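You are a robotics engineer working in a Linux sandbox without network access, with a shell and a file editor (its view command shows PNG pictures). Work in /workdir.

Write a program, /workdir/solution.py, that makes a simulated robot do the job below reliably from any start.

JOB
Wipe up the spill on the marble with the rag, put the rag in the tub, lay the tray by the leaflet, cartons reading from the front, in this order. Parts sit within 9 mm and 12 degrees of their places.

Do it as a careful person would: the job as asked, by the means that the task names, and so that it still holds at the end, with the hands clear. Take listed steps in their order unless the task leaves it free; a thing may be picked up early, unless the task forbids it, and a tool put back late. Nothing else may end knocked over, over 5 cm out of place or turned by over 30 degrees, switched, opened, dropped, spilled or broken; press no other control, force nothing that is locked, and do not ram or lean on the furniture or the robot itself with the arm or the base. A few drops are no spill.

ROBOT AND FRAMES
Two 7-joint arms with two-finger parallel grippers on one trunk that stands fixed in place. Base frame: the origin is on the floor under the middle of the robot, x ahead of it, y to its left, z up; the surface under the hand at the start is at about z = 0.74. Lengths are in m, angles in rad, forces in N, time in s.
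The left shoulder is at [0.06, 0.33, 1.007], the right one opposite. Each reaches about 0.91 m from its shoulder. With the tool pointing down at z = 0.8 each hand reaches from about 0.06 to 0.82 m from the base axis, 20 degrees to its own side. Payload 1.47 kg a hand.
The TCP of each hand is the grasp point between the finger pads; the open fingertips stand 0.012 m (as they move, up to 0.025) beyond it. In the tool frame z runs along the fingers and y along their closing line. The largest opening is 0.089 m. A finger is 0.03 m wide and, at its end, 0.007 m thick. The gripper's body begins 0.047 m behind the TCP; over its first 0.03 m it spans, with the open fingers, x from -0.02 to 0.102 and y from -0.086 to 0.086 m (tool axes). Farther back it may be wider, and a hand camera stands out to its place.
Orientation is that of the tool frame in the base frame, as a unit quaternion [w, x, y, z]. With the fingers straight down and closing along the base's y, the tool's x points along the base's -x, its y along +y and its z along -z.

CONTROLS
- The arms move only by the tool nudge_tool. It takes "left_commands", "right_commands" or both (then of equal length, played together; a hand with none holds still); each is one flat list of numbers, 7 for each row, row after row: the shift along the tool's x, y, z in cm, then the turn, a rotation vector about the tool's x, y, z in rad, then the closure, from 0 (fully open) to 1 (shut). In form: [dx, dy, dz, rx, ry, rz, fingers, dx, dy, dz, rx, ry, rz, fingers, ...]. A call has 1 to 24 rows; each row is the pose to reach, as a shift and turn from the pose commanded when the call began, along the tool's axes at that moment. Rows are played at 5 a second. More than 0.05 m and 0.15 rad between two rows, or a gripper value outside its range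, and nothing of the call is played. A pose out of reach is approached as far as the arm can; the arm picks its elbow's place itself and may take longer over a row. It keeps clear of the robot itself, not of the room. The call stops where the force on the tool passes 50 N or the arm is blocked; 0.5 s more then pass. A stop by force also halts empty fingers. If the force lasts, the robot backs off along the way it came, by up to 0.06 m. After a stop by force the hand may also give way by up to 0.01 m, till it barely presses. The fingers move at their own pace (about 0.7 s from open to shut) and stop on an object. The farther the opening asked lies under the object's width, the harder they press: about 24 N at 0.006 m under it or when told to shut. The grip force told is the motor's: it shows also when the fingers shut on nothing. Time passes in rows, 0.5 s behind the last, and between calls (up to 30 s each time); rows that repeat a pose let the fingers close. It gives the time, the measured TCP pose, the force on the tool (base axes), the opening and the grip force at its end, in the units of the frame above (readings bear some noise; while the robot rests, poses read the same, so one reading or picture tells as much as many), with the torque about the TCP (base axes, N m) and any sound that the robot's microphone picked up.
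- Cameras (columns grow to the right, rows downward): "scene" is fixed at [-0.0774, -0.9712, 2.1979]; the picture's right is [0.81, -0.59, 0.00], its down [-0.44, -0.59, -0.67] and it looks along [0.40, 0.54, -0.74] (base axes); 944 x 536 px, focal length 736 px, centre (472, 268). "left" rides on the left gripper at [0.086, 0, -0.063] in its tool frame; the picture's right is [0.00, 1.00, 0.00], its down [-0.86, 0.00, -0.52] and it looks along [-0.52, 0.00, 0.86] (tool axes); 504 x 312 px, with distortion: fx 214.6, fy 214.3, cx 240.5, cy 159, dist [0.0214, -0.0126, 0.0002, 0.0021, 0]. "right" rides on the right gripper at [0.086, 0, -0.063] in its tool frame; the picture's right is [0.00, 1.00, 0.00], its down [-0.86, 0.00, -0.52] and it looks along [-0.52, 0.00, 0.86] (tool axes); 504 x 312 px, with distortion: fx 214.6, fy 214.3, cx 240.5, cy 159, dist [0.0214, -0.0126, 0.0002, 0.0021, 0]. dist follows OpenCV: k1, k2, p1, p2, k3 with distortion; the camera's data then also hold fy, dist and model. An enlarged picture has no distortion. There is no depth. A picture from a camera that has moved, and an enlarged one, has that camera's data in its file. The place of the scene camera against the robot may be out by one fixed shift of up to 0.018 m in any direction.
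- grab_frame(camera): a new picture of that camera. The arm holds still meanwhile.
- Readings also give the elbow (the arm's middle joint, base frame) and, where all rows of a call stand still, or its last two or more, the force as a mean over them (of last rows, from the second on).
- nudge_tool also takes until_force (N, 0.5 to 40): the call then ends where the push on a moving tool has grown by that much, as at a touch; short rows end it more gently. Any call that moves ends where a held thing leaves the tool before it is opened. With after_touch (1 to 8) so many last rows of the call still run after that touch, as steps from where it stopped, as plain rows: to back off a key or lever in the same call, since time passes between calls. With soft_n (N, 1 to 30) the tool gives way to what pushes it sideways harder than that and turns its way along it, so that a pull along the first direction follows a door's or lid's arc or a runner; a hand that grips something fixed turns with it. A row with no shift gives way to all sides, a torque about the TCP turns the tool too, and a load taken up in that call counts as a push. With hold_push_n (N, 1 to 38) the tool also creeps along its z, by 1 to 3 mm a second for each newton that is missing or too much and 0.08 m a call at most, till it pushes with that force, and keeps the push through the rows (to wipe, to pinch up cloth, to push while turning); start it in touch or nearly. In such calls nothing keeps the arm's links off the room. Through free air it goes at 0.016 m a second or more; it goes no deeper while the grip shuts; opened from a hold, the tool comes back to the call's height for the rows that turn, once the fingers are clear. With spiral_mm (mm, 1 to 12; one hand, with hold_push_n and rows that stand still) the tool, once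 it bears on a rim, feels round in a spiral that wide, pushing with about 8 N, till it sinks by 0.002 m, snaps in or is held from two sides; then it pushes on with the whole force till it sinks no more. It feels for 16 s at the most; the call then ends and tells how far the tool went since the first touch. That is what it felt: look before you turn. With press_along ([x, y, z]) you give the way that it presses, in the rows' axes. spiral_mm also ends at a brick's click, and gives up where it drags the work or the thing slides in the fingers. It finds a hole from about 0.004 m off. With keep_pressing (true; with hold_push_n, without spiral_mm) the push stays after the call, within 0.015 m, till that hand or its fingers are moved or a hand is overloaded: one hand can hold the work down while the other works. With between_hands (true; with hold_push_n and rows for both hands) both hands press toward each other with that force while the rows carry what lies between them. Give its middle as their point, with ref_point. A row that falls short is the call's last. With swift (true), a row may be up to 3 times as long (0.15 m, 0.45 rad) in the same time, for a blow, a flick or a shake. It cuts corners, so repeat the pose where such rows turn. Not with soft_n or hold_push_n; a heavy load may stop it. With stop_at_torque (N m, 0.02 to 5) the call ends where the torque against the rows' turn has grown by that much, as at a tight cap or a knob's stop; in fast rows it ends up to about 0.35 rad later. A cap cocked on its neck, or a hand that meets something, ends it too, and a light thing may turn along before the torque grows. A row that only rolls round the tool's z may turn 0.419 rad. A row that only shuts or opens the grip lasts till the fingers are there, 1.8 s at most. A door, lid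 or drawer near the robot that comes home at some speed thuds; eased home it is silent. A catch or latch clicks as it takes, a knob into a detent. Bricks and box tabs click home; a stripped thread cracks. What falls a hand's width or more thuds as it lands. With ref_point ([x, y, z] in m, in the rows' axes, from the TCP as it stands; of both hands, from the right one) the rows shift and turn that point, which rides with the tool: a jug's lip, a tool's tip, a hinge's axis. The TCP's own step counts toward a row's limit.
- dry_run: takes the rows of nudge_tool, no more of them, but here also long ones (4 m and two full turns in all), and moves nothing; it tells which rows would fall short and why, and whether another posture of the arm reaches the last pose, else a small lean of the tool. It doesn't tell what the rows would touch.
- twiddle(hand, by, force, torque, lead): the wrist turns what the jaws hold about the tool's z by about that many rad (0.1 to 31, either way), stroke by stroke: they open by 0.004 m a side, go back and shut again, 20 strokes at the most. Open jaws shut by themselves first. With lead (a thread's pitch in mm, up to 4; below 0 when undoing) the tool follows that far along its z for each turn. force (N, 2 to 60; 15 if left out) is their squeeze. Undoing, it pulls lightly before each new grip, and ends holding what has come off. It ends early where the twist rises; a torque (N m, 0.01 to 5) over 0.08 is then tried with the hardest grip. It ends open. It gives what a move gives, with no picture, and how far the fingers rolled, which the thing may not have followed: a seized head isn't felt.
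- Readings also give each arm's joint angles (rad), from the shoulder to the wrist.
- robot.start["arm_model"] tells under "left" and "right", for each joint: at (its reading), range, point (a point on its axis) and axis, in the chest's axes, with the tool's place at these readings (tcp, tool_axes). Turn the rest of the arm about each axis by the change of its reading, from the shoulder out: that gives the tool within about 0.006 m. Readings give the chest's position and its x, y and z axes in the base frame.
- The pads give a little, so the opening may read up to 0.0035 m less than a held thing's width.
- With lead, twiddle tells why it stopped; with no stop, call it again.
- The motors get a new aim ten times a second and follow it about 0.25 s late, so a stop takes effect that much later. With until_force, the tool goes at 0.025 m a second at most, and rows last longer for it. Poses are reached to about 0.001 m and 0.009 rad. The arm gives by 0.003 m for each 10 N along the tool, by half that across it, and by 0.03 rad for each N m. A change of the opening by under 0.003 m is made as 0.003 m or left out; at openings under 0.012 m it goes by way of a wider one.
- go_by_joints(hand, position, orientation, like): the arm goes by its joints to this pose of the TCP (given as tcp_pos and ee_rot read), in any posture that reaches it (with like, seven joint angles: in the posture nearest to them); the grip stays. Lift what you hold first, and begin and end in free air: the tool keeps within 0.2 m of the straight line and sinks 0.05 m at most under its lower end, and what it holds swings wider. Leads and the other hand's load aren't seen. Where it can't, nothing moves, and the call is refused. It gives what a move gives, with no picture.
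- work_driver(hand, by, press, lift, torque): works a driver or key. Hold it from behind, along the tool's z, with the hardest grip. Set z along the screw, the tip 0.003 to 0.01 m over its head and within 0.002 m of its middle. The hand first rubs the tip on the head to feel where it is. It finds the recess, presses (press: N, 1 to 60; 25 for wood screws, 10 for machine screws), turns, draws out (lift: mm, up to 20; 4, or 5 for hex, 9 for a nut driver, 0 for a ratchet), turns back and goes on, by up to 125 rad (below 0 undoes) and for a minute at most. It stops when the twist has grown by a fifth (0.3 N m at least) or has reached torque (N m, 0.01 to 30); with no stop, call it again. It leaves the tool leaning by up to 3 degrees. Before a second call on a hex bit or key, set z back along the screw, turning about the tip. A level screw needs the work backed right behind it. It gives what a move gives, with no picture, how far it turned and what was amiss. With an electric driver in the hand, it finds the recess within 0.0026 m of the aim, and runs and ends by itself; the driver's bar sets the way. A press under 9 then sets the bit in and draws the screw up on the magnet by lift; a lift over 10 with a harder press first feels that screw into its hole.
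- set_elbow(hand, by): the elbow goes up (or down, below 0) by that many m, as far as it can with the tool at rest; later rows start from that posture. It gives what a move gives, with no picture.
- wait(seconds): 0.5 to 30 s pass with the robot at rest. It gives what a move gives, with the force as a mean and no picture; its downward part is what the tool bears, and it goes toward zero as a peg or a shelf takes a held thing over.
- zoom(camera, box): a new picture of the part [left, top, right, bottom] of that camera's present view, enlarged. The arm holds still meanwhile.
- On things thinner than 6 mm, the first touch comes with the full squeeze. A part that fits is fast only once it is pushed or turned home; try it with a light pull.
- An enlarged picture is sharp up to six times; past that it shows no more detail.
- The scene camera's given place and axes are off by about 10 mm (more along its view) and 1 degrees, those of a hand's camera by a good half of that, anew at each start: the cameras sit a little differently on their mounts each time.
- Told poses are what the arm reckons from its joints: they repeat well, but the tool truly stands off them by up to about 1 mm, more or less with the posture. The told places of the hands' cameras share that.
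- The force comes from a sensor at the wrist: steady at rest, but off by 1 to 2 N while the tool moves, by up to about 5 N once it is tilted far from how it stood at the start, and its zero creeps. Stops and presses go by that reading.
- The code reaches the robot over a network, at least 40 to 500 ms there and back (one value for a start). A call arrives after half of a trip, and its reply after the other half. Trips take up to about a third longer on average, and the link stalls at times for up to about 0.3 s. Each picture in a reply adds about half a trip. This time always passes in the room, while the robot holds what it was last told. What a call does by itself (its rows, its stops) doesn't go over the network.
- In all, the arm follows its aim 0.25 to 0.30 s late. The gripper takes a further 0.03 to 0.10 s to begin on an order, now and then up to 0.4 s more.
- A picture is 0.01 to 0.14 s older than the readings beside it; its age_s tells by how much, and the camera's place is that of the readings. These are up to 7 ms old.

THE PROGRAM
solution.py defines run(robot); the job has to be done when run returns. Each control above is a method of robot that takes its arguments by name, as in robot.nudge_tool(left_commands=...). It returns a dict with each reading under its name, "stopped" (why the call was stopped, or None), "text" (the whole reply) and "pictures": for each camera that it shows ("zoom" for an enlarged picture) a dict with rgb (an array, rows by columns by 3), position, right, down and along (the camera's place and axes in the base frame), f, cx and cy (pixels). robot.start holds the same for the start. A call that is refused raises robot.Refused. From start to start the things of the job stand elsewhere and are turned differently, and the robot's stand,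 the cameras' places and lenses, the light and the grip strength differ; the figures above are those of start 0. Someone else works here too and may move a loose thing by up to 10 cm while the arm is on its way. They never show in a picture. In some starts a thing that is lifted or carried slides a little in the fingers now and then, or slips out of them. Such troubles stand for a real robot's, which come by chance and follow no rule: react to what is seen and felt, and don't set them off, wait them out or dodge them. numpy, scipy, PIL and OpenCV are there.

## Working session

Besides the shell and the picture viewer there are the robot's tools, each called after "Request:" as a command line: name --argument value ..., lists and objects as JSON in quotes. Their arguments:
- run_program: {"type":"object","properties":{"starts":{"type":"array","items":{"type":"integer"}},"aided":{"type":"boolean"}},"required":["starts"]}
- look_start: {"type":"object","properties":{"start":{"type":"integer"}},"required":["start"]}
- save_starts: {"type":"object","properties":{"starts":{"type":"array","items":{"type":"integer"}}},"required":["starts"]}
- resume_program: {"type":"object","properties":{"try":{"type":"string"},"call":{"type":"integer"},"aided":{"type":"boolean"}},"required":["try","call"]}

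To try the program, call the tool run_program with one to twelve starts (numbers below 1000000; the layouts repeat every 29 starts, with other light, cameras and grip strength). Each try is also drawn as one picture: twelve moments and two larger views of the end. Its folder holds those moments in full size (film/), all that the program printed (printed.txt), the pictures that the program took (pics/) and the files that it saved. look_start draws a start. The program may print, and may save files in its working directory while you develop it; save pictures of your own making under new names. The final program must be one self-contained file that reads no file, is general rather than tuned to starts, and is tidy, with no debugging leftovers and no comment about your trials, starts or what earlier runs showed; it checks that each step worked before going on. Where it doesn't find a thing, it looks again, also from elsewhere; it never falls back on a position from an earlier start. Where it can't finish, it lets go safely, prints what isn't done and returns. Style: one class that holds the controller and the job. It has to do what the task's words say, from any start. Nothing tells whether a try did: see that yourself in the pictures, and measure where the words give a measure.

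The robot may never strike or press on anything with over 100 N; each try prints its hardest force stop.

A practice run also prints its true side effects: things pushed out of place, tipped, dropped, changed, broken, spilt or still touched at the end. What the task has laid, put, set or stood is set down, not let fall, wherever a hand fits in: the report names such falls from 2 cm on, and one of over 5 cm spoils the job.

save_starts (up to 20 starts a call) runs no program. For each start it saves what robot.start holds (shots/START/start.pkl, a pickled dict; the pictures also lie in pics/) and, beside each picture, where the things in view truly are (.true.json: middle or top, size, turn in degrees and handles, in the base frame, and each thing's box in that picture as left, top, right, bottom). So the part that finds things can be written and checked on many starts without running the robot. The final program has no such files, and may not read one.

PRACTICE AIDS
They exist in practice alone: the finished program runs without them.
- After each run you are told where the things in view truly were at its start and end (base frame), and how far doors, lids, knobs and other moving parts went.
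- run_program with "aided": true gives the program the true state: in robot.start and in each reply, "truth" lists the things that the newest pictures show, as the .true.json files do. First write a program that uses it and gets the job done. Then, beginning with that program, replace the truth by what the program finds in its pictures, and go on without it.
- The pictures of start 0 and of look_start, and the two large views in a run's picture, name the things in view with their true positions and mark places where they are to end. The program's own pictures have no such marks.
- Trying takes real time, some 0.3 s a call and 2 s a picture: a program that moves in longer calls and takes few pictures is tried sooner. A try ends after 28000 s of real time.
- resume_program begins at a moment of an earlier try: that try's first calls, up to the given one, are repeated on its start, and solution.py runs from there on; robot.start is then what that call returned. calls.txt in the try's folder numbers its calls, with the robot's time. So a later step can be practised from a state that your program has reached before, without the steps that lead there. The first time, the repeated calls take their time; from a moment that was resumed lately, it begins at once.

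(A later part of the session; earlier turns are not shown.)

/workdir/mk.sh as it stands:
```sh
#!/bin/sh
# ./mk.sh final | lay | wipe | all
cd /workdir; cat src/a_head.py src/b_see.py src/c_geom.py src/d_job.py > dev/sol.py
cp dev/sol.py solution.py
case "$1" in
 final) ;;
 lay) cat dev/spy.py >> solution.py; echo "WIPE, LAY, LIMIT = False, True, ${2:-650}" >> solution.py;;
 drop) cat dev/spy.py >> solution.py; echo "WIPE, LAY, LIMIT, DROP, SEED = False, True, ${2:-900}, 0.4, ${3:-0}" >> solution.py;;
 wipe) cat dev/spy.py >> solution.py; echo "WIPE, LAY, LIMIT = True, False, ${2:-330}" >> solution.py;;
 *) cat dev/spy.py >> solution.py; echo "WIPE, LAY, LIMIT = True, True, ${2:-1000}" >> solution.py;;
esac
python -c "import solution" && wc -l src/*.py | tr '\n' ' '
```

```bash
cd /workdir && sed -n 1,430p src/d_job.py
```

```text
class TrayJob:
    """Works the robot and does the job. What goes wrong beyond mending raises RuntimeError."""

    def __init__(self, robot):
        self.robot = robot
        self.state = dict(robot.start)
        self.closure = {hand: 0.0 for hand in SIDE}
        self.mount = {hand: np.zeros(6) for hand in SIDE}
        self.white = {}                 # the marble's colour in each hand's camera
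        self.parked = set()
        self.held = None                # the thing in a hand: hand, name, width, where it was taken, its points
        self.unmoved = None             # a part that looked amiss from close by, but then was found as before
        self.things = {}                # the pose in which each thing was last seen
        self.missed = set()             # things that are no longer where they were last seen
        self.spill = np.zeros((0, 3))   # points of the marble that are wet
        self.spots = block(np.arange(0.40, 0.83, 0.02), np.arange(-0.34, 0.55, 0.02), (TABLE,))
        self.bare = np.zeros(len(self.spots), bool)     # which of the spots were seen to be marble

    # ---- moving

    def call(self, control, **arguments):
        reply = getattr(self.robot, control)(**arguments)
        self.state.update(reply)
        return reply

    def tool(self, hand):
        matrix = frame(self.state[hand + "_tcp_pos"])
        matrix[:3, :3] = Rotation.from_quat(np.roll(self.state[hand + "_ee_rot"], -1)).as_matrix()
        return matrix

    def pose(self, hand):
        return unwound(hand, tool_pose(self.tool(hand)))

    def opening(self, hand):
        return self.state[hand + "_opening"]

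    def play(self, hand, poses, closures=None, **options):
        """Runs the tool through the poses, a row each; gives the reason if it was stopped."""
        closures = closures or [self.closure[hand]] * len(poses)
        self.parked.discard(hand)
        for first in range(0, len(poses), 24):
            inverse, rows = np.linalg.inv(self.tool(hand)), []
            for pose, closure in zip(poses[first:first + 24], closures[first:]):
                change = inverse @ tool_frame(pose)
                rows += [*change[:3, 3] * 100, *Rotation.from_matrix(change[:3, :3]).as_rotvec(), closure]
            self.closure[hand] = rows[-1]
            stopped = self.call("nudge_tool", **{hand + "_commands": [float(x) for x in rows]}, **options)["stopped"]
            if self.held and (self.opening(self.held.hand) < self.held.least or "left the tool" in (stopped or "")):
                self.held.least = np.inf
                raise RuntimeError(f"the {self.held.name} slipped out of the hand")
            if stopped:
                return stopped
        return None

    def glide(self, hand, corners, step=0.04, turn=0.11, **options):
        """Goes straight from corner to corner, easing into each; gives the reason if it was stopped."""
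        poses = [self.pose(hand)]
        for corner in corners:
            corner = unwound(hand, corner)
            if abs(corner - poses[-1]).max() > 2e-4:
                leg = between(poses[-1], corner, step, turn)
                poses += [(poses[-1] + leg[0]) / 2] + leg[:-1] + [0.8 * corner + 0.2 * ([poses[-1]] + leg)[-2], corner]
        while len(poses) > 1:
            stopped = self.play(hand, poses[1:23], **options)
            if stopped:
                return stopped
            if len(poses) > 23 and self.miss(hand, poses[22]) > 0.008:
                return "out of reach"
            poses = poses[22:]
        return None

    def miss(self, hand, pose):
        """How far the tool is from a pose; a turn counts by what it does 0.1 m away."""
        change = np.linalg.inv(self.tool(hand)) @ tool_frame(pose)
        return max(np.linalg.norm(change[:3, 3]), 0.1 * Rotation.from_matrix(change[:3, :3]).magnitude())

    def swing(self, hand, pose):
        """Goes to a pose high over the table by the joints, into the posture with the elbow up; False if refused."""
        like = [-SIDE[hand] * bearing(hand, pose), 0.2, 0, 1.8, 0, 1.1, SIDE[hand] * sway(hand, pose)]
        turn = np.roll(Rotation.from_matrix(tool_frame(pose)[:3, :3]).as_quat(), 1)
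        self.parked.discard(hand)
        try:
            self.call("go_by_joints", hand=hand, position=pose[:3].tolist(), orientation=turn.tolist(),
                      like=[float(q) for q in like])
        except self.robot.Refused:
            return False
        return self.miss(hand, pose) < 0.005

    def station(self, hand, pose):
        """Goes to a pose high over the table."""
        if not self.swing(hand, pose):
            self.glide(hand, [pose])

    def park(self, hand):
        if hand not in self.parked:
            self.travel(hand, np.array([0.38, 0.48 * SIDE[hand], 1.06, PI, 0.0]), alone=False)
            self.parked.add(hand)

    def obstacles(self, *left_out):
        return {name: pose for name, pose in self.things.items()
                if name not in left_out and not (self.held and name == self.held.name)}

    def hand_points(self, hand):
        """Points on the hand and on what it holds, in the tool frame."""
        points = gripper_points(self.opening(hand))
        if self.held and self.held.hand == hand:
            points = np.r_[points, self.held.points]
        return points

    def untwist(self, hand):
        """Brings an empty hand up in front of the robot, and its arm into the usual posture."""
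        home, here = np.array([0.42, 0.25 * SIDE[hand], 1.05, PI, 0.0]), self.pose(hand)
        self.glide(hand, find_route(hand, here, home, self.hand_points(hand), self.obstacles())
                   or [raised(here, max(0.0, 0.95 - here[2]))])
        self.station(hand, home)

    def travel(self, hand, goal, alone=True):
        """Takes the tool to a pose, clear of all things and with the other arm out of the way."""
        if alone:
            self.park("left" if hand == "right" else "right")
        for attempt in range(3):
            joints = self.state[hand + "_joint angles"]
            route = find_route(hand, self.pose(hand), goal, self.hand_points(hand), self.obstacles())
            if not self.held and (route is None or attempt == 2 or abs(joints[2]) > 1.3 or abs(joints[4]) > 2.7):
                self.untwist(hand)
                route = find_route(hand, self.pose(hand), goal, self.hand_points(hand), self.obstacles())
            if route is None:
                break
            stopped = self.glide(hand, route, step=0.03 if self.held else 0.04)
            if not stopped and 0.0015 < self.miss(hand, goal) < 0.02:
                self.glide(hand, [goal])
            if self.miss(hand, goal) < 0.004:
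                return
        raise RuntimeError(f"the {hand} hand found no way to {np.round(goal[:3], 2)}")

    def jaws(self, hand, opening):
        self.play(hand, [self.pose(hand)], [float(np.clip(1 - opening / WIDEST, 0, 1))])

    def lower(self, hand, pose, force=3.0, step=0.003):
        """Goes gently to a pose below the tool; True if something was touched on the way."""
        return bool(self.play(hand, between(self.pose(hand), unwound(hand, pose), step), until_force=force))

    def rise(self, hand, by):
        return self.glide(hand, [raised(self.pose(hand), by)], step=0.025)

    def release(self):
        """Opens the hand and lifts it off what it held."""
        held, self.held = self.held, None
        thing = self.tool(held.hand) @ held.pose
        self.things[held.name] = thing if held.name in PLACES else resting(held.name, thing[:2, 3], yaw_of(thing))
        self.jaws(held.hand, held.width + {"rag": 0.04, "tray": 0.011}.get(held.name, 0.005))
        self.rise(held.hand, 0.09)

    def let_go(self):
        """Sets what is in the hand down where it was taken, else right here; what has slipped out counts as missed."""
        held = self.held
        for back in (True, False):
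            if held and held.name != "tray" and self.opening(held.hand) >= held.least:
                try:
                    if back:
                        self.travel(held.hand, raised(held.origin, held.lift))
                    self.lower(held.hand, raised(self.pose(held.hand), TABLE + 0.015 - self.pose(held.hand)[2]))
                    break
                except RuntimeError as trouble:
                    print(trouble)
        if held:
            self.release()
            self.things[held.name] = resting(held.name, self.things[held.name][:2, 3], yaw_of(self.things[held.name]))
            self.missed.add(held.name)

    # ---- seeing

    def develop(self, hand, picture):
        """Makes a view of a picture: the camera's mount corrected, the fingers masked out, the colours added."""
        view = remount(straighten(picture), self.mount[hand])
        view.hand = hand
        margin = max(2, round(view.f / 100))
        for piece in finger_blocks(self.opening(hand)):
            view.valid &= ~morph(painted(view, apply(self.tool(hand), piece)), cv2.MORPH_DILATE, margin)
        if self.held and self.held.name == "rag":
            view.valid &= ~morph(colour_mask(add_colours(view, self.white[hand]), "rag", 2), cv2.MORPH_DILATE, margin + 2)
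        return add_colours(view, self.white[hand]) if hand in self.white else view

    def snap(self, hand):
        return self.develop(hand, self.call("grab_frame", camera=hand)["pictures"][hand])

    def zoom(self, view, points):
        """An enlarged view round these points, by the camera that took the view and has not moved since."""
        pixels, size = project(view, points), np.array(view.rgb.shape[1::-1])
        part = max((np.ptp(pixels, axis=0) * 1.35 + 16) / size)
        if part > 0.8:
            return view
        box = size * max(part, 0.25)
        corner = np.clip((pixels.min(0) + pixels.max(0) - box) / 2, 0, size - box)
        reply = self.call("zoom", camera=view.hand, box=[int(v) for v in (*corner, *corner + box)])
        return self.develop(view.hand, reply["pictures"]["zoom"])

    def within(self, name, xy, margin=0.0):
        """Whether a spot lies within the footprint of a thing."""
        if name not in self.things:
            return False
        x, y, _ = apply(np.linalg.inv(self.things[name]), (xy[0], xy[1], self.things[name][2, 3]))
        return footprint_distance(KIND[name], x, y) < margin

    def floor_at(self, xy):
        return TABLE + TRAY_FLOOR * (self.within("tray", xy) or self.within("tub", xy))

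    def on_table(self, view, point):
        """False for a point off the working part of the table, or one that is only a picture on the leaflet."""
        if "leaflet" in self.things:
            line = np.linspace(view.position, point, 60)
            if distance("leaflet", self.things["leaflet"], line).min() < -0.005:
                return False
        return 0.28 < point[0] < 1.05 and -0.65 < point[1] < 0.8

    def propped(self, view, name, pose):
        """Fits a part anew if it can't lie flat where it is seen, as on a rim; gives the sightings that come of it."""
        things = {other: known for other, known in self.obstacles(name).items() if other not in self.missed}
        rest = settled(name, pose, things, view.position)
        if abs(rest[2, 3] - pose[2, 3]) < 0.002:
            return []
        rest = settled(name, refit(view, name, rest)[0], things, view.position)
        pose, agreement = refit(view, name, rest)
        return [(pose, agreement + 0.04)]

    def sightings(self, view, name, least):
        """The poses in which a view may show a thing, as (pose, agreement), best first."""
        found = []
        if KIND[name] in LOGO and name in self.things and share_seen(view, extent(name, self.things[name])) > 0.5:
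            found.append(sight_carton(view, name, self.things[name]))
        for level in range(3):
            found += [sighting for sighting in SIGHT[KIND[name]](view, name, level, self.floor_at)
                      if self.on_table(view, sighting[0][:3, 3])]
            if any(agreement > 0.93 for _, agreement in found):
                break
        found.sort(key=lambda sighting: -sighting[1])
        for pose, agreement in found[:3]:
            if name in PLACES and agreement > 0.2:
                found += self.propped(view, name, pose)
        found = sorted((sighting for sighting in found if sighting[1] > least), key=lambda sighting: -sighting[1])
        return [s for k, s in enumerate(found) if all(gap(s[0], better[0]) > 0.03 for better in found[:k])]

    def locate(self, view, name):
        """Measures a thing in an enlarged part of the view and notes its pose; False if it isn't plain to see."""
        guesses = [pose for pose, _ in self.sightings(view, name, 0.45)[:2]]
        known = self.things.get(name)
        if known is not None and name not in self.missed and all(gap(known, guess) > 0.02 for guess in guesses):
            guesses.append(known)
        for guess in guesses:
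            if share_seen(view, extent(name, guess)) < 0.75:
                continue
            close = self.zoom(view, extent(name, guess))
            for pose, _ in self.sightings(close, name, 0.84):
                if share_seen(close, extent(name, pose)) < (0.75 if name in ("tray", "tub") else 0.9):
                    continue
                if KIND[name] in LOGO:
                    pose = read_print(close, name, pose)
                elif name == "tray":
                    ahead = FRONT if known is None else yaw_of(known)
                    pose = resting(name, pose[:2, 3], ahead + wrap(yaw_of(pose) - ahead, PI))
                if pose is not None:
                    self.things[name] = pose
                    self.missed.discard(name)
                    return True
        return False

    def backing(self, view, name, pose=None):
        """The part of a thing's outline, as far as it is in view, that shows its colour."""
        area = painted(view, apply(self.things[name] if pose is None else pose, HULL[KIND[name]])) & view.valid
        return colour_mask(view, name, 2)[area].mean() if area.sum() > 20 else 1.0

    def refresh(self, view, *left_out):
        """Notices the things in a view that are no longer where they were."""
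        for name, known in self.obstacles("leaflet", *left_out).items():
            slack = {"rag": 0.025}.get(name, 0.008) + 0.015 * np.linalg.norm(known[:3, 3] - view.position)
            seen = [pose for pose, _ in self.sightings(view, name, 0.8) if share_seen(view, extent(name, pose)) > 0.85]
            if seen and all(gap(pose, known) > slack for pose in seen) and self.locate(view, name):
                continue
            if not seen and share_seen(view, extent(name, known)) > 0.9 and self.backing(view, name) < 0.05:
                self.missed.add(name)

    def views_of(self, target, reach, hand=None):
        """Takes a hand's camera to one place after another from which it sees a point; yields the views."""
        hands = [self.held.hand] if self.held else [hand] if hand else sorted(
            SIDE, key=lambda h: np.linalg.norm(target - SHOULDER[h]) + 0.15 * (h in self.parked))
        for hand in hands:
            for pose in viewpoints(hand, np.asarray(target), reach, 0.6 if self.held else 0.0):
                tools = frames([pose])
                points = carried(tools, self.hand_points(hand))
                if (np.isfinite(strain(hand, tools)[0]) and points[..., 2].min() > TABLE + 0.075
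                        and clearance(points, self.obstacles())[0] > 0.025):
                    self.travel(hand, pose)
                    if not self.held and self.opening(hand) < 0.08:
                        self.jaws(hand, WIDEST)
                    yield self.snap(hand)

    def look_at(self, name, hand=None, tries=4):
        """Looks for a thing where it was last seen, from several sides if need be; gives the view that showed it."""
        reach = 0.36 if self.held else {"tray": 0.32, "tub": 0.3, "long": 0.27, "rag": 0.27}.get(KIND[name], 0.24)
        for view in itertools.islice(self.views_of(self.things[name][:3, 3], reach, hand), tries):
            self.refresh(view, name)
            if self.locate(view, name):
                return view
        return None

    def find(self, name, hand=None):
        """Measures a thing anew, searching the whole table if it has to; gives the view that showed it."""
        view = self.look_at(name, hand) if name in self.things else None
        if view:
            return view
        for y, x in itertools.product((0.1, 0.4, -0.25), (0.5, 0.72)):
            for view in itertools.islice(self.views_of(np.array([x, y, TABLE]), 0.42), 2):
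                if self.locate(view, name):
                    return self.look_at(name, hand) or view
        raise RuntimeError(f"the {name} is nowhere to be seen")

    def find_missed(self):
        for name in sorted(self.missed):
            if name in self.missed:
                self.find(name)

    def survey(self):
        """Sets up both hands' cameras on the marble and finds all things."""
        self.station("right", np.array([0.38, -0.48, 1.06, PI, 0.0]))
        self.parked.add("right")
        views = []
        for hand, y in (("left", 0.25), ("right", -0.2)):
            self.park("left" if hand == "right" else "right")
            views += self.set_up_camera(hand, y)
            if "leaflet" not in self.things:
                self.look_for_leaflet(views, hand, y)
            for name in KIND:
                if name not in self.things and name != "leaflet":
                    self.locate(views[-1], name)
        for view in views:
            self.bare |= sample(morph(view.valid & (view.saturation < 0.08) & (view.shade > 0.6), cv2.MORPH_ERODE, 3),
                                project(view, self.spots)) > 0.9
        for name in KIND.keys() - self.things.keys():
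            hints = [(agreement * share_seen(view, extent(name, pose)), pose)
                     for view in views for pose, agreement in self.sightings(view, name, 0.3)]
            if hints:
                self.things[name] = max(hints, key=lambda hint: hint[0])[1]
            self.missed.add(name)
        self.find_missed()
        self.spill = max((self.wet_points(view, 0.4, largest=True) for view in views), key=len)

    def view_from(self, hand, camera, yaw, lean):
        pose = np.array([0, 0, 0, yaw, lean], float)
        pose[:3] = camera - apply(tool_frame(pose), CAMERA)
        self.station(hand, pose)
        return self.snap(hand)

    def set_up_camera(self, hand, y):
        """Learns how a hand's camera sits and how it shows colours; gives the views that it took for that."""
        views = []
        for stations in (((0.45, 0, 1.06, 0.5), (0.46, -0.1, 1.1, 1), (0.46, 0.12, 1.1, 1), (0.45, 0, 1.06, 1.5)),
                         ((0.42, 0.08, 1.04, 1.25), (0.42, -0.08, 1.04, 0.75))):
            views += [self.view_from(hand, (x, y + dy, z), turn * PI, 0.3) for x, dy, z, turn in stations]
            views.append(self.view_from(hand, (0.7, y, 1.2), PI, 0.55))
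            white = marble_colour(views)
            mount, left_over = calibrate([add_colours(view, white) for view in views], (0.5, y))
            if left_over < 0.0006:
                self.mount[hand], self.white[hand] = mount, white
                return [remount(view, mount) for view in views]
        raise RuntimeError(f"the {hand} camera's pictures of the marble do not agree")

    def look_for_leaflet(self, views, hand, y):
        for shift in (-0.2, 0.15, None):
            pose = find_leaflet(views[-1:])
            if pose is not None:
                self.things["leaflet"] = pose
                return
            if shift is None:
                raise RuntimeError("the leaflet is nowhere to be seen")
            views.append(self.view_from(hand, (0.62, y + shift, 1.2), PI, 0.8))

    def wet_points(self, view, saturation, largest=False):
        """Points of the marble, 4 mm apart, that a view shows in the spill's colour."""
        hue, spread, _ = COLOUR["spill"]
        mask = view.valid & (abs(wrap(view.hue - hue, 360)) < spread + 4) & (view.saturation > saturation)
        for name, pose in self.obstacles("leaflet").items():
            mask &= ~morph(painted(view, extent(name, pose)), cv2.MORPH_DILATE, 1 + int(4 * millimetre(view, pose)))
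        found = []
        for blob in blobs(morph(mask, cv2.MORPH_OPEN, 1), 12):
            points = np.unique(np.round(unproject(view, pixels_of(filled(blob)), TABLE) / 0.004), axis=0) * 0.004
            if self.on_table(view, points.mean(0)) and np.ptp(points, axis=0).max() < 0.25:
                found.append(points)
        if largest:
            found = sorted(found, key=len)[-1:]
        return np.concatenate(found + [np.zeros((0, 3))])

    # ---- moving things

    def plan(self, name, start, goals, things):
        """The best hand and grip to take a thing from start to one of the goals; None if there is none."""
        best = None
        for hand in SIDE:
            taking, picks = grip_costs(hand, name, start, things)
            taking += [np.inf if grip.steep and not lying(start) else grip.cost + 0.5 * (hand in self.parked)
                       for grip in GRIPS[KIND[name]]]
            for goal in goals if np.isfinite(taking).any() else ():
                leaving, places = grip_costs(hand, name, goal, things)
                k = (taking + leaving).argmin()
                if taking[k] + leaving[k] < (best.cost if best else np.inf):
                    best = SimpleNamespace(cost=taking[k] + leaving[k], hand=hand, grip=GRIPS[KIND[name]][k],
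                                           pick=picks[k], place=places[k], goal=goal)
        return best

    def free_spots(self, name, keep_out):
        """Spots of dry marble with room for a thing and the fingers, away from the points in keep_out."""
        room = np.full(len(self.spots), 0.15)
        for other, pose in self.obstacles(name).items():
            x, y, _ = apply(np.linalg.inv(frame(pose[:3, 3], yaw_of(pose))), self.spots).T
            room = np.minimum(room, footprint_distance(KIND[other], x, y) - 0.03 * (other == "leaflet" or lying(pose)))
        for point in np.r_[keep_out, self.spill[::5]]:
            room = np.minimum(room, np.linalg.norm(self.spots[:, :2] - point[:2], axis=1))
        room -= np.linalg.norm(SIZE[KIND[name]][:2]) / 2
        free = self.bare & (room > 0.025)
        return self.spots[free], room[free]

    def plan_aside(self, name, goal, keep_out):
        """A plan that sets a thing on a free spot, if it can be on one from where it then gets to its goal."""
        start, things = self.things[name], self.obstacles(name)
        spots, room = self.free_spots(name, keep_out)
        costs = (np.linalg.norm(spots[:, :2] - start[:2, 3], axis=1) + np.linalg.norm(spots[:, :2] - goal[:2, 3], axis=1)
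                 + 2 * np.linalg.norm(spots[:, :2] - (0.45, 0.05), axis=1) - 5 * np.minimum(room, 0.06))
        tried, plans = [], []
        for spot in spots[np.argsort(costs)]:
```

```bash
cd /workdir && sed -n 431,900p src/d_job.py
```

```text
            if len(tried) < 8 and all(np.linalg.norm(spot - other) > 0.06 for other in tried):
                tried.append(spot)
                yaws = (0,) if KIND[name] == "bottle" else np.arange(8) * PI / 4
                stops = [(resting(name, spot, yaw), 0) for yaw in yaws]
                if lying(start):
                    stops += [(frame((*spot[:2], TABLE + 0.0115), yaw, PI / 2), 20) for yaw in np.arange(4) * PI / 2]
                for stop, extra in stops:
                    first = self.plan(name, start, [stop], things)
                    if first and lying(stop):
                        second = self.plan(name, stop, [resting(name, spot)], things)
                    else:
                        second = first and self.plan(name, stop, [goal], things)
                    if first:
                        plans.append((first.cost + extra + (second.cost if second else 30) + 0.3 * len(tried), first))
                if plans and min(cost for cost, _ in plans) < 8:
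                    break
        return min(plans, key=lambda plan: plan[0])[1] if plans else None

    def in_the_way(self, name, goal):
        """A loose part that lies on a thing's goal, or keeps the fingers from the thing or the goal."""
        others = [other for other in self.obstacles(name) if other in PLACES]
        for other in others:
            if distance(other, self.things[other], rim_points(name, goal, 0.004)).min() < 0.003 or gap(goal, self.things[other]) < 0.02:
                return other
        for pose in (self.things[name], goal):
            def approachable(*gone):
                return any(np.isfinite(grip_costs(hand, name, pose, self.obstacles(name, *gone))[0]).any() for hand in SIDE)
            if not approachable():
                near = sorted(others, key=lambda other: distance(other, self.things[other], rim_points(name, pose)).min())
                return next((other for other in near[:4] if approachable(other)), near[0])
        return None

    def still_there(self, hand, name):
        """Looks from close by whether a thing is where it was seen; gives its pose as now measured, else None."""
        view, known = self.snap(hand), self.things[name]
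        if name in PLACES:
            pose, agreement = refit(view, name, known)
            if agreement > 0.72 and gap(pose, known) < 0.006 and abs(wrap(yaw_of(pose) - yaw_of(known))) < 0.1:
                return pose
        if (name not in PLACES or name == self.unmoved) and self.backing(view, name) > 0.3:
            return known
        return None

    def pick(self, name, plan):
        """Takes a thing as planned; False if it isn't there or isn't caught."""
        hand, grip, known = plan.hand, plan.grip, self.things[name]
        self.travel(hand, raised(plan.pick, 0.09))
        now = self.still_there(hand, name)
        if now is None:
            return False
        grasp = plan.pick + np.r_[(now - known)[:2, 3] * 0.6 * flat(name, known), 0, 0, 0]
        sides = np.arange(0.0025, 0.0086, 0.0005)
        room = [clearance(carried(frames([grasp]), gripper_points(grip.width + 2 * side)), self.obstacles(name))[0] + 0.002
                for side in sides]
        self.jaws(hand, grip.width + 2 * sides[np.argmax(np.minimum(sides, room))])
        top = extent(name, known)[:, 2].max() + tip_length(grip.width) + 0.015 * np.sin(abs(grasp[4])) + 0.006
        self.glide(hand, [raised(grasp, top - grasp[2])], step=0.02)
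        if self.still_there(hand, name) is not None:
            self.lower(hand, grasp, force=4, step=0.004)
            if self.miss(hand, grasp) < 0.005:
                self.jaws(hand, max(0.0, grip.width - 0.008))
                if abs(self.opening(hand) - grip.width + 0.001) < 0.004:
                    inside = np.linalg.inv(grip.tool)
                    self.held = SimpleNamespace(hand=hand, name=name, width=grip.width, least=grip.width - 0.0065, pose=inside,
                                                origin=grasp, lift=0.035, points=rim_points(name, inside))
                    return True
                self.jaws(hand, max(self.opening(hand), grip.width) + 0.006)
        self.rise(hand, 0.09)
        return False

    def put(self, plan):
        """Carries the part in the hand to the plan's goal and sets it down there."""
        hand, place = plan.hand, plan.place
        self.rise(hand, 0.035)
        self.travel(hand, raised(place, 0.032))
        self.glide(hand, [raised(place, 0.024)], step=0.02)
        if not self.lower(hand, raised(place, 0.004), step=0.004):
            self.lower(hand, raised(place, -0.008), step=0.0015)
        if self.pose(hand)[2] > place[2] + 0.005 and self.within("tray", plan.goal[:2, 3]):
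            self.rise(hand, 0.02)
            raise RuntimeError(f"the {self.held.name} met something above its place")
        self.release()

    def look_over(self, names):
        """Measures these parts; those on the tray together with it, from one place as far as it can."""
        on_tray = [name for name in names if self.within("tray", self.things[name][:2, 3], 0.03)]
        view = self.find("tray") if on_tray else None
        for name in [name for name in names if not (name in on_tray and self.locate(view, name))]:
            self.find(name)

    def carry_out(self, name, plan):
        """Moves a part as planned and sees where it ends, and after a mishap also how things lie on the tray."""
        before, names = self.things[name], [name]
        try:
            if self.pick(name, plan):
                self.put(plan)
        except RuntimeError as trouble:
            print(trouble)
            self.let_go()
            names = [other for other in PLACES if other != name and self.within("tray", self.things[other][:2, 3])] + names
        self.look_over(names)
        self.unmoved = name if gap(self.things[name], before) < 0.004 else None

    def place_of(self, name):
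        tray = self.things["tray"]
        return resting(name, apply(tray, (*PLACES[name], 0)), yaw_of(tray), TABLE + TRAY_FLOOR)

    def sits(self, name, shift, turn):
        pose, place = self.things[name], self.place_of(name)
        straight = KIND[name] == "bottle" or abs(wrap(yaw_of(pose) - yaw_of(place))) < np.radians(turn)
        return name not in self.missed and gap(pose, place) < shift and straight and flat(name, pose)

    def set_aside(self, name, keep_out):
        """Moves a part to a free spot, away from the points in keep_out."""
        self.find(name)
        for _ in range(4):
            plan = self.plan_aside(name, self.place_of(name), keep_out)
            if plan is None:
                break
            self.carry_out(name, plan)
            if gap(self.things[name], plan.goal) < 0.015:
                return
        raise RuntimeError(f"the {name} could not be moved out of the way")

    def lay(self, name):
        """Brings a part to its place on the tray."""
        self.find_missed()
        self.look_over([name])
        for attempt in range(10):
            if self.sits(name, *((0.004, 4) if attempt < 4 else (0.007, 9))):
                return
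            self.find_missed()
            goal = self.place_of(name)
            blocker = self.in_the_way(name, goal)
            if blocker:
                self.set_aside(blocker, np.r_[rim_points(name, goal), rim_points(name, self.things[name])])
                self.look_over([name])
                continue
            plan = self.plan(name, self.things[name], [goal], self.obstacles(name))
            if plan is None or not flat(name, self.things[name]):
                plan = self.plan_aside(name, goal, np.zeros((0, 3))) or plan
            if plan is None:
                break
            self.carry_out(name, plan)
        raise RuntimeError(f"the {name} could not be brought to its place")

    # ---- the rag

    def take_rag(self):
        """Pinches the rag up by its middle."""
        for _ in range(4):
            self.find("rag")
            rag, things = self.things["rag"], self.obstacles("rag")
            hand = min(SIDE, key=lambda h: np.linalg.norm(rag[:3, 3] - SHOULDER[h]))
            yaw = PI + wrap(yaw_of(rag), PI / 2)
            poses = [np.array([rag[0, 3] + dx, rag[1, 3] + dy, TABLE + 0.02, yaw + turn, lean])
                     for lean, (dx, dy), turn in itertools.product((0, 0.25), ((0, 0), (0.02, 0), (-0.02, 0), (0, 0.02), (0, -0.02)),
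                                                                   (0, PI / 2, -PI / 2))]
            tools = frames(poses)
            can = np.isfinite(strain(hand, tools)) & (clearance(carried(tools, gripper_points(0.075)), things) > 0.006)
            pose = poses[can.argmax()]
            self.travel(hand, raised(pose, 0.1))
            self.jaws(hand, 0.075)
            if self.backing(self.snap(hand), "rag") < 0.5:
                continue
            self.glide(hand, [raised(pose, 0.035)], step=0.02)
            self.lower(hand, raised(pose, -0.008), force=4, step=0.004)
            self.play(hand, [self.pose(hand)] * 6, hold_push_n=6)
            self.play(hand, [self.pose(hand)] * 10, list(np.minimum(np.linspace(0.25, 1.35, 10), 1)), hold_push_n=6)
            self.rise(hand, 0.12)
            if self.opening(hand) > 0.002:
                hanging = block(np.linspace(-0.07, 0.07, 9), np.linspace(-0.055, 0.055, 7), (0.0, 0.04, 0.08))
                self.held = SimpleNamespace(hand=hand, name="rag", width=0.02, least=0.002, pose=np.eye(4), origin=pose,
                                            lift=0.12, points=hanging)
                return
        raise RuntimeError("the rag could not be picked up")

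    def look_at_spill(self, saturation):
        """Measures what there is of the spill; the view must show all of where it was."""
        middle = (self.spill.min(0) + self.spill.max(0)) / 2
        area = middle + circle(np.linalg.norm(self.spill - middle, axis=1).max() + 0.025, 0)
        for view in self.views_of(middle, 0.36 if self.held else 0.28):
            if share_seen(view, area) > 0.98:
                self.refresh(view)
                points = self.wet_points(self.zoom(view, area), saturation)
                return points[np.linalg.norm(points - middle, axis=1) < 0.12]
        raise RuntimeError("the spill can't be seen from anywhere")

    def rub(self, points):
        """Wipes twice over these points, in lanes side by side, with the rag in the hand."""
        hand = self.held.hand
        low, high = points[:, 0].min(), points[:, 0].max()
        lanes = max(2, int(np.ceil((high - low) / 0.028)))
        track = []
        for k, x in enumerate(low + (np.arange(lanes) + 0.5) * (high - low) / lanes):
            near = points[abs(points[:, 0] - x) < max(0.022, abs(points[:, 0] - x).min() + 0.001), 1]
            ys = np.arange(near.min() - 0.008, near.max() + 0.014, 0.012)
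            poses = np.array([(x, y, TABLE + 0.03, PI, 0) for y in ys[::(-1) ** k]])
            room = clearance(carried(frames(poses), gripper_points(0.02)), self.obstacles())
            track += list(poses[room >= min(0.015, room.max())])
        self.travel(hand, raised(track[0], 0.1))
        self.glide(hand, [raised(track[0], 0.03)], step=0.02)
        self.lower(hand, raised(track[0], -0.005), force=4, step=0.004)
        track += track[::-1]
        track = [pose for a, b in zip(track, track[1:]) for pose in between(a, b, 0.015)]
        for first in range(0, len(track), 24):
            height = self.pose(hand)[2]
            self.play(hand, [raised(pose, height - pose[2]) for pose in track[first:first + 24]], hold_push_n=8)
        self.rise(hand, 0.1)

    def clear_for_wiping(self):
        """Moves the parts that the rag could brush against."""
        for _ in range(2 * len(PLACES)):
            self.find_missed()
            zone = np.concatenate([self.spill[::3] + shift for shift in block((-0.04, 0.04), (-0.03, 0.03), (0,))])
            near = [name for name in PLACES if distance(name, self.things[name], zone).min() < 0.035]
            if not near:
                return
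            self.set_aside(near[0], np.r_[zone[::4], self.tray_sweep()])

    def wipe(self):
        if not len(self.spill):
            raise RuntimeError("the spill is nowhere to be seen")
        self.clear_for_wiping()
        self.spill = wet = self.look_at_spill(0.25)
        for _ in range(7):
            try:
                if not self.held:
                    self.clear_for_wiping()
                    self.take_rag()
                self.rub(wet)
                wet = self.look_at_spill(0.13)
            except RuntimeError as trouble:
                print(trouble)
                self.let_go()
            if len(wet) < 3:
                self.spill = np.zeros((0, 3))
                return
        raise RuntimeError("the marble is still wet")

    def rag_in_tub(self):
        return self.within("tub", self.things["rag"][:2, 3], -0.04) and "rag" not in self.missed

    def stow_rag(self):
        for _ in range(4):
            try:
                if not self.held:
                    self.take_rag()
                hand = self.held.hand
                self.find("tub", hand)
                tub = self.things["tub"]
                poses = [tool_pose(frame((*tub[:2, 3], TABLE + 0.02), yaw_of(tub) + turn, PI + lean) @ frame((0, 0, -0.025)))
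                         for lean, turn in itertools.product((0, 0.2, 0.4, 0.6), np.arange(4) * PI / 2)]
                costs = strain(hand, frames([raised(pose, 0.12) for pose in poses])) + [pose[4] for pose in poses]
                pose = poses[costs.argmin()]
                self.travel(hand, raised(pose, 0.11))
                self.glide(hand, [raised(pose, 0.03)], step=0.015)
                self.lower(hand, raised(pose, -0.015), step=0.004)
                self.release()
            except RuntimeError as trouble:
                print(trouble)
                self.let_go()
            self.find("rag")
            if self.rag_in_tub():
                return
        raise RuntimeError("the rag could not be put in the tub")

    # ---- the tray

    def tray_skew(self):
        return wrap(yaw_of(self.things["tray"]) - FRONT, PI)

    def tray_sweep(self):
        """Points round the room that the tray needs to be turned square, if it isn't."""
        if abs(self.tray_skew()) < SKEW:
            return np.zeros((0, 3))
        return self.things["tray"][:3, 3] + np.r_[circle(0.16, 0), circle(0.12, 0)]

    def plan_tray(self):
        """How to slide the tray square to the robot: the cheapest way, with the parts that must first be moved."""
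        tray, things = self.things["tray"], self.obstacles("tray", "rag")
        feet = {name: rim_points(name, pose, 0.02) for name, pose in things.items()}
        start = np.array([*tray[:2, 3], yaw_of(tray)])

        def room(track, points):
            x, y = np.moveaxis(points[None, :, :2] - track[:, None, :2], -1, 0)
            c, s = np.cos(track[:, 2:]), np.sin(track[:, 2:])
            return footprint_distance("tray", c * x + s * y, c * y - s * x).min(1)

        ways = []
        turns = [turn for turn in -self.tray_skew() + np.array([0, PI, -PI]) if abs(turn) < 2.0]
        for (dx, dy, turn), shift_first in itertools.product(block(*[np.arange(-6, 7) * 0.015] * 2, turns), (False, True)):
            end = start + (dx, dy, turn)
            corners = [start, start + (dx, dy, 0), end] if shift_first else [start, end]
            track = np.concatenate([np.linspace(a, b, 14) for a, b in zip(corners, corners[1:])])
            if track[:, 0].min() < min(0.49, start[0]) or end[0] > 0.66:
                continue
            rooms = {name: room(track, points) for name, points in feet.items()}
            blockers = [name for name, r in rooms.items() if r.min() < min(0.008, r[0] - 0.001)]
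            tight = sum(max(0.0, 0.025 - r[-1]) for name, r in rooms.items() if name not in blockers)
            if all(name in PLACES for name in blockers):
                cost = 5 * len(blockers) + 20 * np.hypot(dx, dy) + abs(turn) + 60 * tight + 8 * np.hypot(*end[:2] - (0.56, 0.1))
                ways.append((cost, corners, track, blockers))
        for _, corners, track, blockers in sorted(ways, key=lambda way: way[0])[:40]:
            poses = np.array([resting("tray", step, step[2]) for step in track])
            others, best = self.obstacles("tray", *blockers), (np.inf,)
            for hand, grip in itertools.product(SIDE, GRIPS["tray"]):
                tools = poses @ grip.tool
                cost = grip.cost + max(strain(hand, tools).max(), strain(hand, frame((0, 0, 0.09)) @ tools).max())
                if cost < best[0] and clearance(carried(tools, gripper_points(0.022)), others).min() > 0.003:
                    best = (cost, hand, grip)
            if len(best) > 1:
                return SimpleNamespace(hand=best[1], grip=best[2], pick=tool_pose(tray @ best[2].tool), track=poses,
                                       blockers=blockers)
        return None

    def square_tray(self):
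        """Turns the tray, if need be, so that a long side faces the robot and is its front."""
        for _ in range(8):
            self.find_missed()
            self.find("tray")
            plan = self.plan_tray() if abs(self.tray_skew()) > SKEW else None
            if plan is None:
                break
            if plan.blockers:
                self.set_aside(plan.blockers[0], np.concatenate([rim_points("tray", pose, 0.04) for pose in plan.track[::3]]))
            elif self.pick("tray", plan):
                self.slide_tray(plan)
        if abs(self.tray_skew()) > PI / 4:
            raise RuntimeError("the tray could not be turned to face the front")
        self.things["tray"] = resting("tray", self.things["tray"][:2, 3], FRONT + self.tray_skew())

    def slide_tray(self, plan):
        poses = [self.pose(plan.hand)]
        for pose in plan.track:
            poses += between(poses[-1], unwound(plan.hand, tool_pose(pose @ plan.grip.tool)), 0.015, 0.08)
        try:
            self.play(plan.hand, poses[1:])
        except RuntimeError as trouble:
            print(trouble)
        self.release()

    def lay_tray(self):
        """Lays the parts in the leaflet's order, then looks the whole over and mends what is amiss."""
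        self.square_tray()
        amiss = list(PLACES)
        for turn in range(4):
            for name in amiss:
                self.lay(name)
                print(f"the {name} is in its place")
            self.look_over(PLACES)
            amiss = [name for name in PLACES if not self.sits(name, *((0.005, 6) if turn == 0 else (0.007, 9)))]
            if not amiss:
                return
        raise RuntimeError("still out of place: " + ", ".join(amiss))

    def run(self):
        steps = [("finding the things", self.survey), ("wiping up the spill", self.wipe),
                 ("putting the rag in the tub", self.stow_rag), ("laying the tray", self.lay_tray)]
        try:
            while steps:
                steps[0][1]()
                print("done:", steps.pop(0)[0])
        except (RuntimeError, self.robot.Refused) as trouble:
            print(f"stopped, because {trouble}; not done:", ", ".join(title for title, _ in steps))
        try:
            self.let_go()
            for hand in SIDE:
                self.park(hand)
        except (RuntimeError, self.robot.Refused) as trouble:
            print(f"the hands are not parked, because {trouble}")


def run(robot):
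    TrayJob(robot).run()
```

```bash
cd /workdir && ./mk.sh final && cat dev/spy.py && cat dev/rl.py
```

```text
  241 src/a_head.py   294 src/b_see.py   246 src/c_geom.py   805 src/d_job.py  1586 total 

# ======== development wrapper ========
import pickle, time, time as _time, traceback
REAL = 3000; DROP = 0; SEED = 0
_TN = {'tray': 'guest tray', 'tub': 'tub', 'rag': 'rag', 'leaflet': 'leaflet'}
def _tn(n): return _TN.get(n, n + (' bottle' if KIND[n] == 'bottle' else ' carton'))
class Spy(TrayJob):
    def __init__(self, robot):
        super().__init__(robot); self.truth = {}; self.n = 0; self.log = []; self.t0 = _time.time()
        self.note(self.state)
    def note(self, reply):
        for t in reply.get('truth') or []: self.truth[t['name']] = t
    def say(self, *a):
        print('[%d %.0fs r%.0f]' % (self.n, self.state['time_s'], _time.time() - self.t0), *a, file=self.__dict__.setdefault('fh', open('spy.txt', 'w')) if 'fh' not in self.__dict__ else self.fh, flush=True)
    def call(self, control, **a):
        if time.time() - self.t0 > REAL: raise KeyboardInterrupt('too long')
        try: r = super().call(control, **a)
        except self.robot.Refused as e:
            self.say('REFUSED', control, str(e)[:150]); raise
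        self.n += 1; self.note(r)
        if self.n > LIMIT: raise KeyboardInterrupt('too many calls')
        if r.get('stopped') and 'until_force' not in a: self.say('STOP', r['stopped'])
        if 'sound' in r['text'].lower() or 'thud' in r['text']: self.say('SOUND', [l for l in r['text'].split('\n') if 'ound' in l or 'thud' in l])
        if control in ('grab_frame', 'zoom'):
            h = a['camera']; p = dict(list(r['pictures'].values())[0]); p.pop('rgb')
            self.log.append(dict(n=self.n, pic=p, hand=h, tool=self.tool(h), opening=self.opening(h), truth=dict(self.truth), things=dict(self.things),
                                 held=self.held and dict(vars(self.held)), where=[f.name for f in traceback.extract_stack()[-9:-1]]))
        return r
    def err(self, name, pose=None):
        t = self.truth.get(_tn(name)); pose = self.things[name] if pose is None else pose
        if not t: return 'at %s %.0f' % (pose[:3, 3].round(3), np.degrees(yaw_of(pose)))
        c = np.array(t.get('centre', t.get('top')))
        y = np.degrees(wrap(yaw_of(pose) - np.radians(t.get('yaw', 0)), PI if name in ('tray', 'tub') else 2 * PI)) if KIND[name] not in ('bottle', 'rag') else 0
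        return 'at %s err %s %.1f tilt %s%s' % (pose[:2, 3].round(3), ((pose[:2, 3] - c[:2]) * 1000).round(1), y, t.get('tilt'), (' LYING' if lying(pose) else '') + ('' if name not in PLACES or flat(name, pose) else ' PROPPED z %.3f/%.3f tilt %.0f' % (pose[2, 3], c[2], np.degrees(np.arccos(pose[2, 2])))))
    def locate(self, view, name):
        ok = super().locate(view, name)
        self.say('  locate', view.hand, name, self.err(name) if ok else 'NO'); return ok
    def set_up_camera(self, hand, y):
        r = super().set_up_camera(hand, y); self.say('camera', hand, len(r), (self.mount[hand] * 1000).round(1), self.white[hand].round()); return r
    def look_for_leaflet(self, *a):
        super().look_for_leaflet(*a); self.say('leaflet', self.err('leaflet'))
    def pick(self, name, plan):
        self.say('pick', name, plan.hand, plan.pick.round(3), '->', getattr(plan, 'place', np.zeros(0)).round(3), 'cost %.1f' % getattr(plan, 'cost', 0))
        ok = super().pick(name, plan); self.say('  picked', ok, self.opening(plan.hand), self.state[plan.hand + '_joint angles']); return ok
    def lower(self, hand, pose, force=3.0, step=0.003):
        r = super().lower(hand, pose, force, step)
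        if r: self.say('  touch %.1f above aim' % ((self.pose(hand)[2] - pose[2]) * 1000), 'z %.4f' % self.pose(hand)[2], self.state[hand + '_wrist_force'])
        return r
    def look_at_spill(self, s):
        r = super().look_at_spill(s); self.say('spill', len(r), (r.min(0).round(3), r.max(0).round(3)) if len(r) else ''); return r
    def find(self, name, hand=None):
        self.say(' find', name, 'missed' if name in self.missed else ''); return super().find(name, hand)
    def swing(self, hand, pose):
        self.say('  swing', hand); return super().swing(hand, pose)
    def untwist(self, hand):
        self.say('  untwist', hand, self.state[hand + '_joint angles']); super().untwist(hand)
    def rub(self, points):
        self.say('rub', len(points), self.opening(self.held.hand)); super().rub(points); self.say('rubbed', self.opening(self.held.hand))
    def release(self):
        self.say('  release', self.held.name, self.pose(self.held.hand).round(3)); super().release()
    def put(self, plan):
        rng = self.__dict__.setdefault('rng', np.random.default_rng(SEED + int(abs(self.state['left_tcp_pos'][0]) * 1e5)))
        done = self.__dict__.setdefault('dropped', set()); name, hand = self.held.name, plan.hand
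        if name not in done and rng.random() < DROP * (1.5 if KIND[name] == 'bottle' else 1):
            done.add(name); self.rise(hand, 0.035)
            route = find_route(hand, self.pose(hand), raised(plan.place, 0.032), self.hand_points(hand), self.obstacles())
            poses = [self.pose(hand)]
            for c in route:
                if abs(unwound(hand, c) - poses[-1]).max() > 2e-4: poses += between(poses[-1], unwound(hand, c), 0.025, 0.1)
            d = np.array([np.linalg.norm(p[:2] - poses[-1][:2]) for p in poses])
            k = max(2, int(np.argmin(abs(d - rng.uniform(0.02, 0.17))))); k = min(k, len(poses) - 1)
            poses = poses[1:k + 1] + [poses[min(k + 1, len(poses) - 1)]] * 2
            if KIND[name] == 'bottle' and rng.random() < 0.6:
                t = -np.sign(poses[-1][4] - 0.3)
                poses = poses[:-2] + [poses[-3] + np.array([0, 0, 0, 0, 0.1 * t * i]) for i in (1, 2, 3, 4, 4, 4)]
            self.say('DROP', name, poses[-1].round(3)); held, self.held = self.held, None; c = self.closure[hand]
            self.play(hand, poses, [c] * (len(poses) - 3) + [c - 0.17] * 3)
            self.play(hand, [raised(self.pose(hand), 0.03)]); self.held = held; held.least = np.inf
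            raise RuntimeError('DROPPED ' + name)
        done.add(name); super().put(plan)
    def wipe(self):
        if WIPE: super().wipe()
    def stow_rag(self):
        if WIPE: super().stow_rag()
    def lay_tray(self):
        if LAY: super().lay_tray()
    def report(self):
        tr = self.truth.get('guest tray')
        if not tr: return
        out = []
        yaw = FRONT + wrap(np.radians(tr['yaw']) - FRONT, PI); T = resting('tray', tr['centre'], yaw)
        for n, xy in PLACES.items():
            t = self.truth.get(_tn(n))
            if t:
                d = (apply(np.linalg.inv(T), t['centre'])[:2] - xy) * 1000
                out.append('%s %.0f,%.0f %s t%s' % (n[:6], *d, '' if KIND[n] == 'bottle' else '%.0f' % np.degrees(wrap(np.radians(t['yaw']) - yaw)), t['tilt']))
        print('TRUE', tr['yaw'], ' | '.join(out))
def run(robot):
    job = Spy(robot)
    try: job.run()
    except KeyboardInterrupt as e: print('ABORT', e)
    finally:
        job.report(); print('calls', job.n, 'pics', len(job.log), 'sim', job.state['time_s'], 'real %.0f' % (_time.time() - job.t0))
        pickle.dump(dict(log=job.log, mount=job.mount, white=job.white), open('log.pkl', 'wb'))
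"""replay of logged pictures: load(run) -> list of entries with .view()"""
import sys,pickle,glob,cv2,numpy as np
sys.path.insert(0,'/workdir/dev')
import sol
from sol import *
_TN = {'tray': 'guest tray', 'tub': 'tub', 'rag': 'rag', 'leaflet': 'leaflet'}
def tn(n): return _TN.get(n, n + (' bottle' if KIND[n] == 'bottle' else ' carton'))
def tpose(e,n):
    t=e['truth'].get(tn(n))
    if t:
        c=t.get('centre',t.get('top')); p=resting(n,c,np.radians(t.get('yaw',0)))
        if n in PLACES: p[2,3]=c[2]
        return p
class R:
    start={}
def load(run):
    d=glob.glob('/workdir/runs/'+run)[0]; L=pickle.load(open(d+'/log.pkl','rb')); out={}
    F=sorted([f for f in glob.glob(d+'/pics/*.png') if '/000_' not in f],key=lambda f:int(f.split('/')[-1].split('_')[0]))
    assert len(F)==len(L['log']),(len(F),len(L['log']))
    for e,f in zip(L['log'],F):
        e['file']=f; e['L']=L; e['run']=d.split('/')[-1]; out[e['n']]=e
    return out
def job(e):
    j=TrayJob(R); j.mount=e['L']['mount']; j.white=e['L']['white']; j.things=dict(e['things']); h=e['hand']
    j.state={h+'_tcp_pos':e['tool'][:3,3],h+'_ee_rot':np.roll(Rotation.from_matrix(e['tool'][:3,:3]).as_quat(),1),h+'_opening':e['opening']}
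    j.held=e['held'] and SimpleNamespace(**e['held'])
    v=j.develop(h,dict(e['pic'],rgb=cv2.imread(e['file'])[...,::-1].copy()))
    return j,v
def sheet(ims,cols,w=400,f='/workdir/tmp/a.png'):
    ims=[cv2.resize(i,(w,int(w*0.62)),interpolation=cv2.INTER_AREA) for i in ims]
    while len(ims)%cols: ims.append(ims[0]*0)
    cv2.imwrite(f,np.vstack([np.hstack(ims[i:i+cols]) for i in range(0,len(ims),cols)])[...,::-1])
def draw(im,v,pts,col): cv2.polylines(im,[np.round(outline(v,pts)*16).astype(np.int32)],True,col,1,cv2.LINE_AA,4)
def text(im,s,y=16): cv2.putText(im,s,(4,y),0,0.55,(0,0,0),3); cv2.putText(im,s,(4,y),0,0.55,(255,255,0),1)
if __name__=='__main__':
    # rl.py run name n n n ... : pictures with the sightings of name ('-' for none)
    ims=[]
    for a in sys.argv[1:]:
        run,name,ns=a.split(':'); E=load(run); name=[k for k in KIND if k.startswith(name)] if name else None
        for n in ns.split(','):
            e=E[int(n)]; j,v=job(e); im=(255*(v.rgb/255.)**0.8).astype(np.uint8); s=''
            cv2.drawContours(im,cv2.findContours((~v.valid).astype(np.uint8),cv2.RETR_LIST,cv2.CHAIN_APPROX_NONE)[0],-1,(120,0,0),1)
            if name:
                k=name[0]
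                cv2.drawContours(im,cv2.findContours(colour_mask(v,k,0).astype(np.uint8),cv2.RETR_LIST,cv2.CHAIN_APPROX_NONE)[0],-1,(0,200,255),1)
                for p,ag in j.sightings(v,k,0.1)[:2]:
                    draw(im,v,extent(k,p),(255,0,0)); s+=' %.2f/%.2f'%(ag,share_seen(v,extent(k,p)))
                    if KIND[k] in LOGO: s+='P' if read_print(v,k,p) is not None else 'x'
            text(im,n+s); ims.append(im)
    sheet(ims,4)
```

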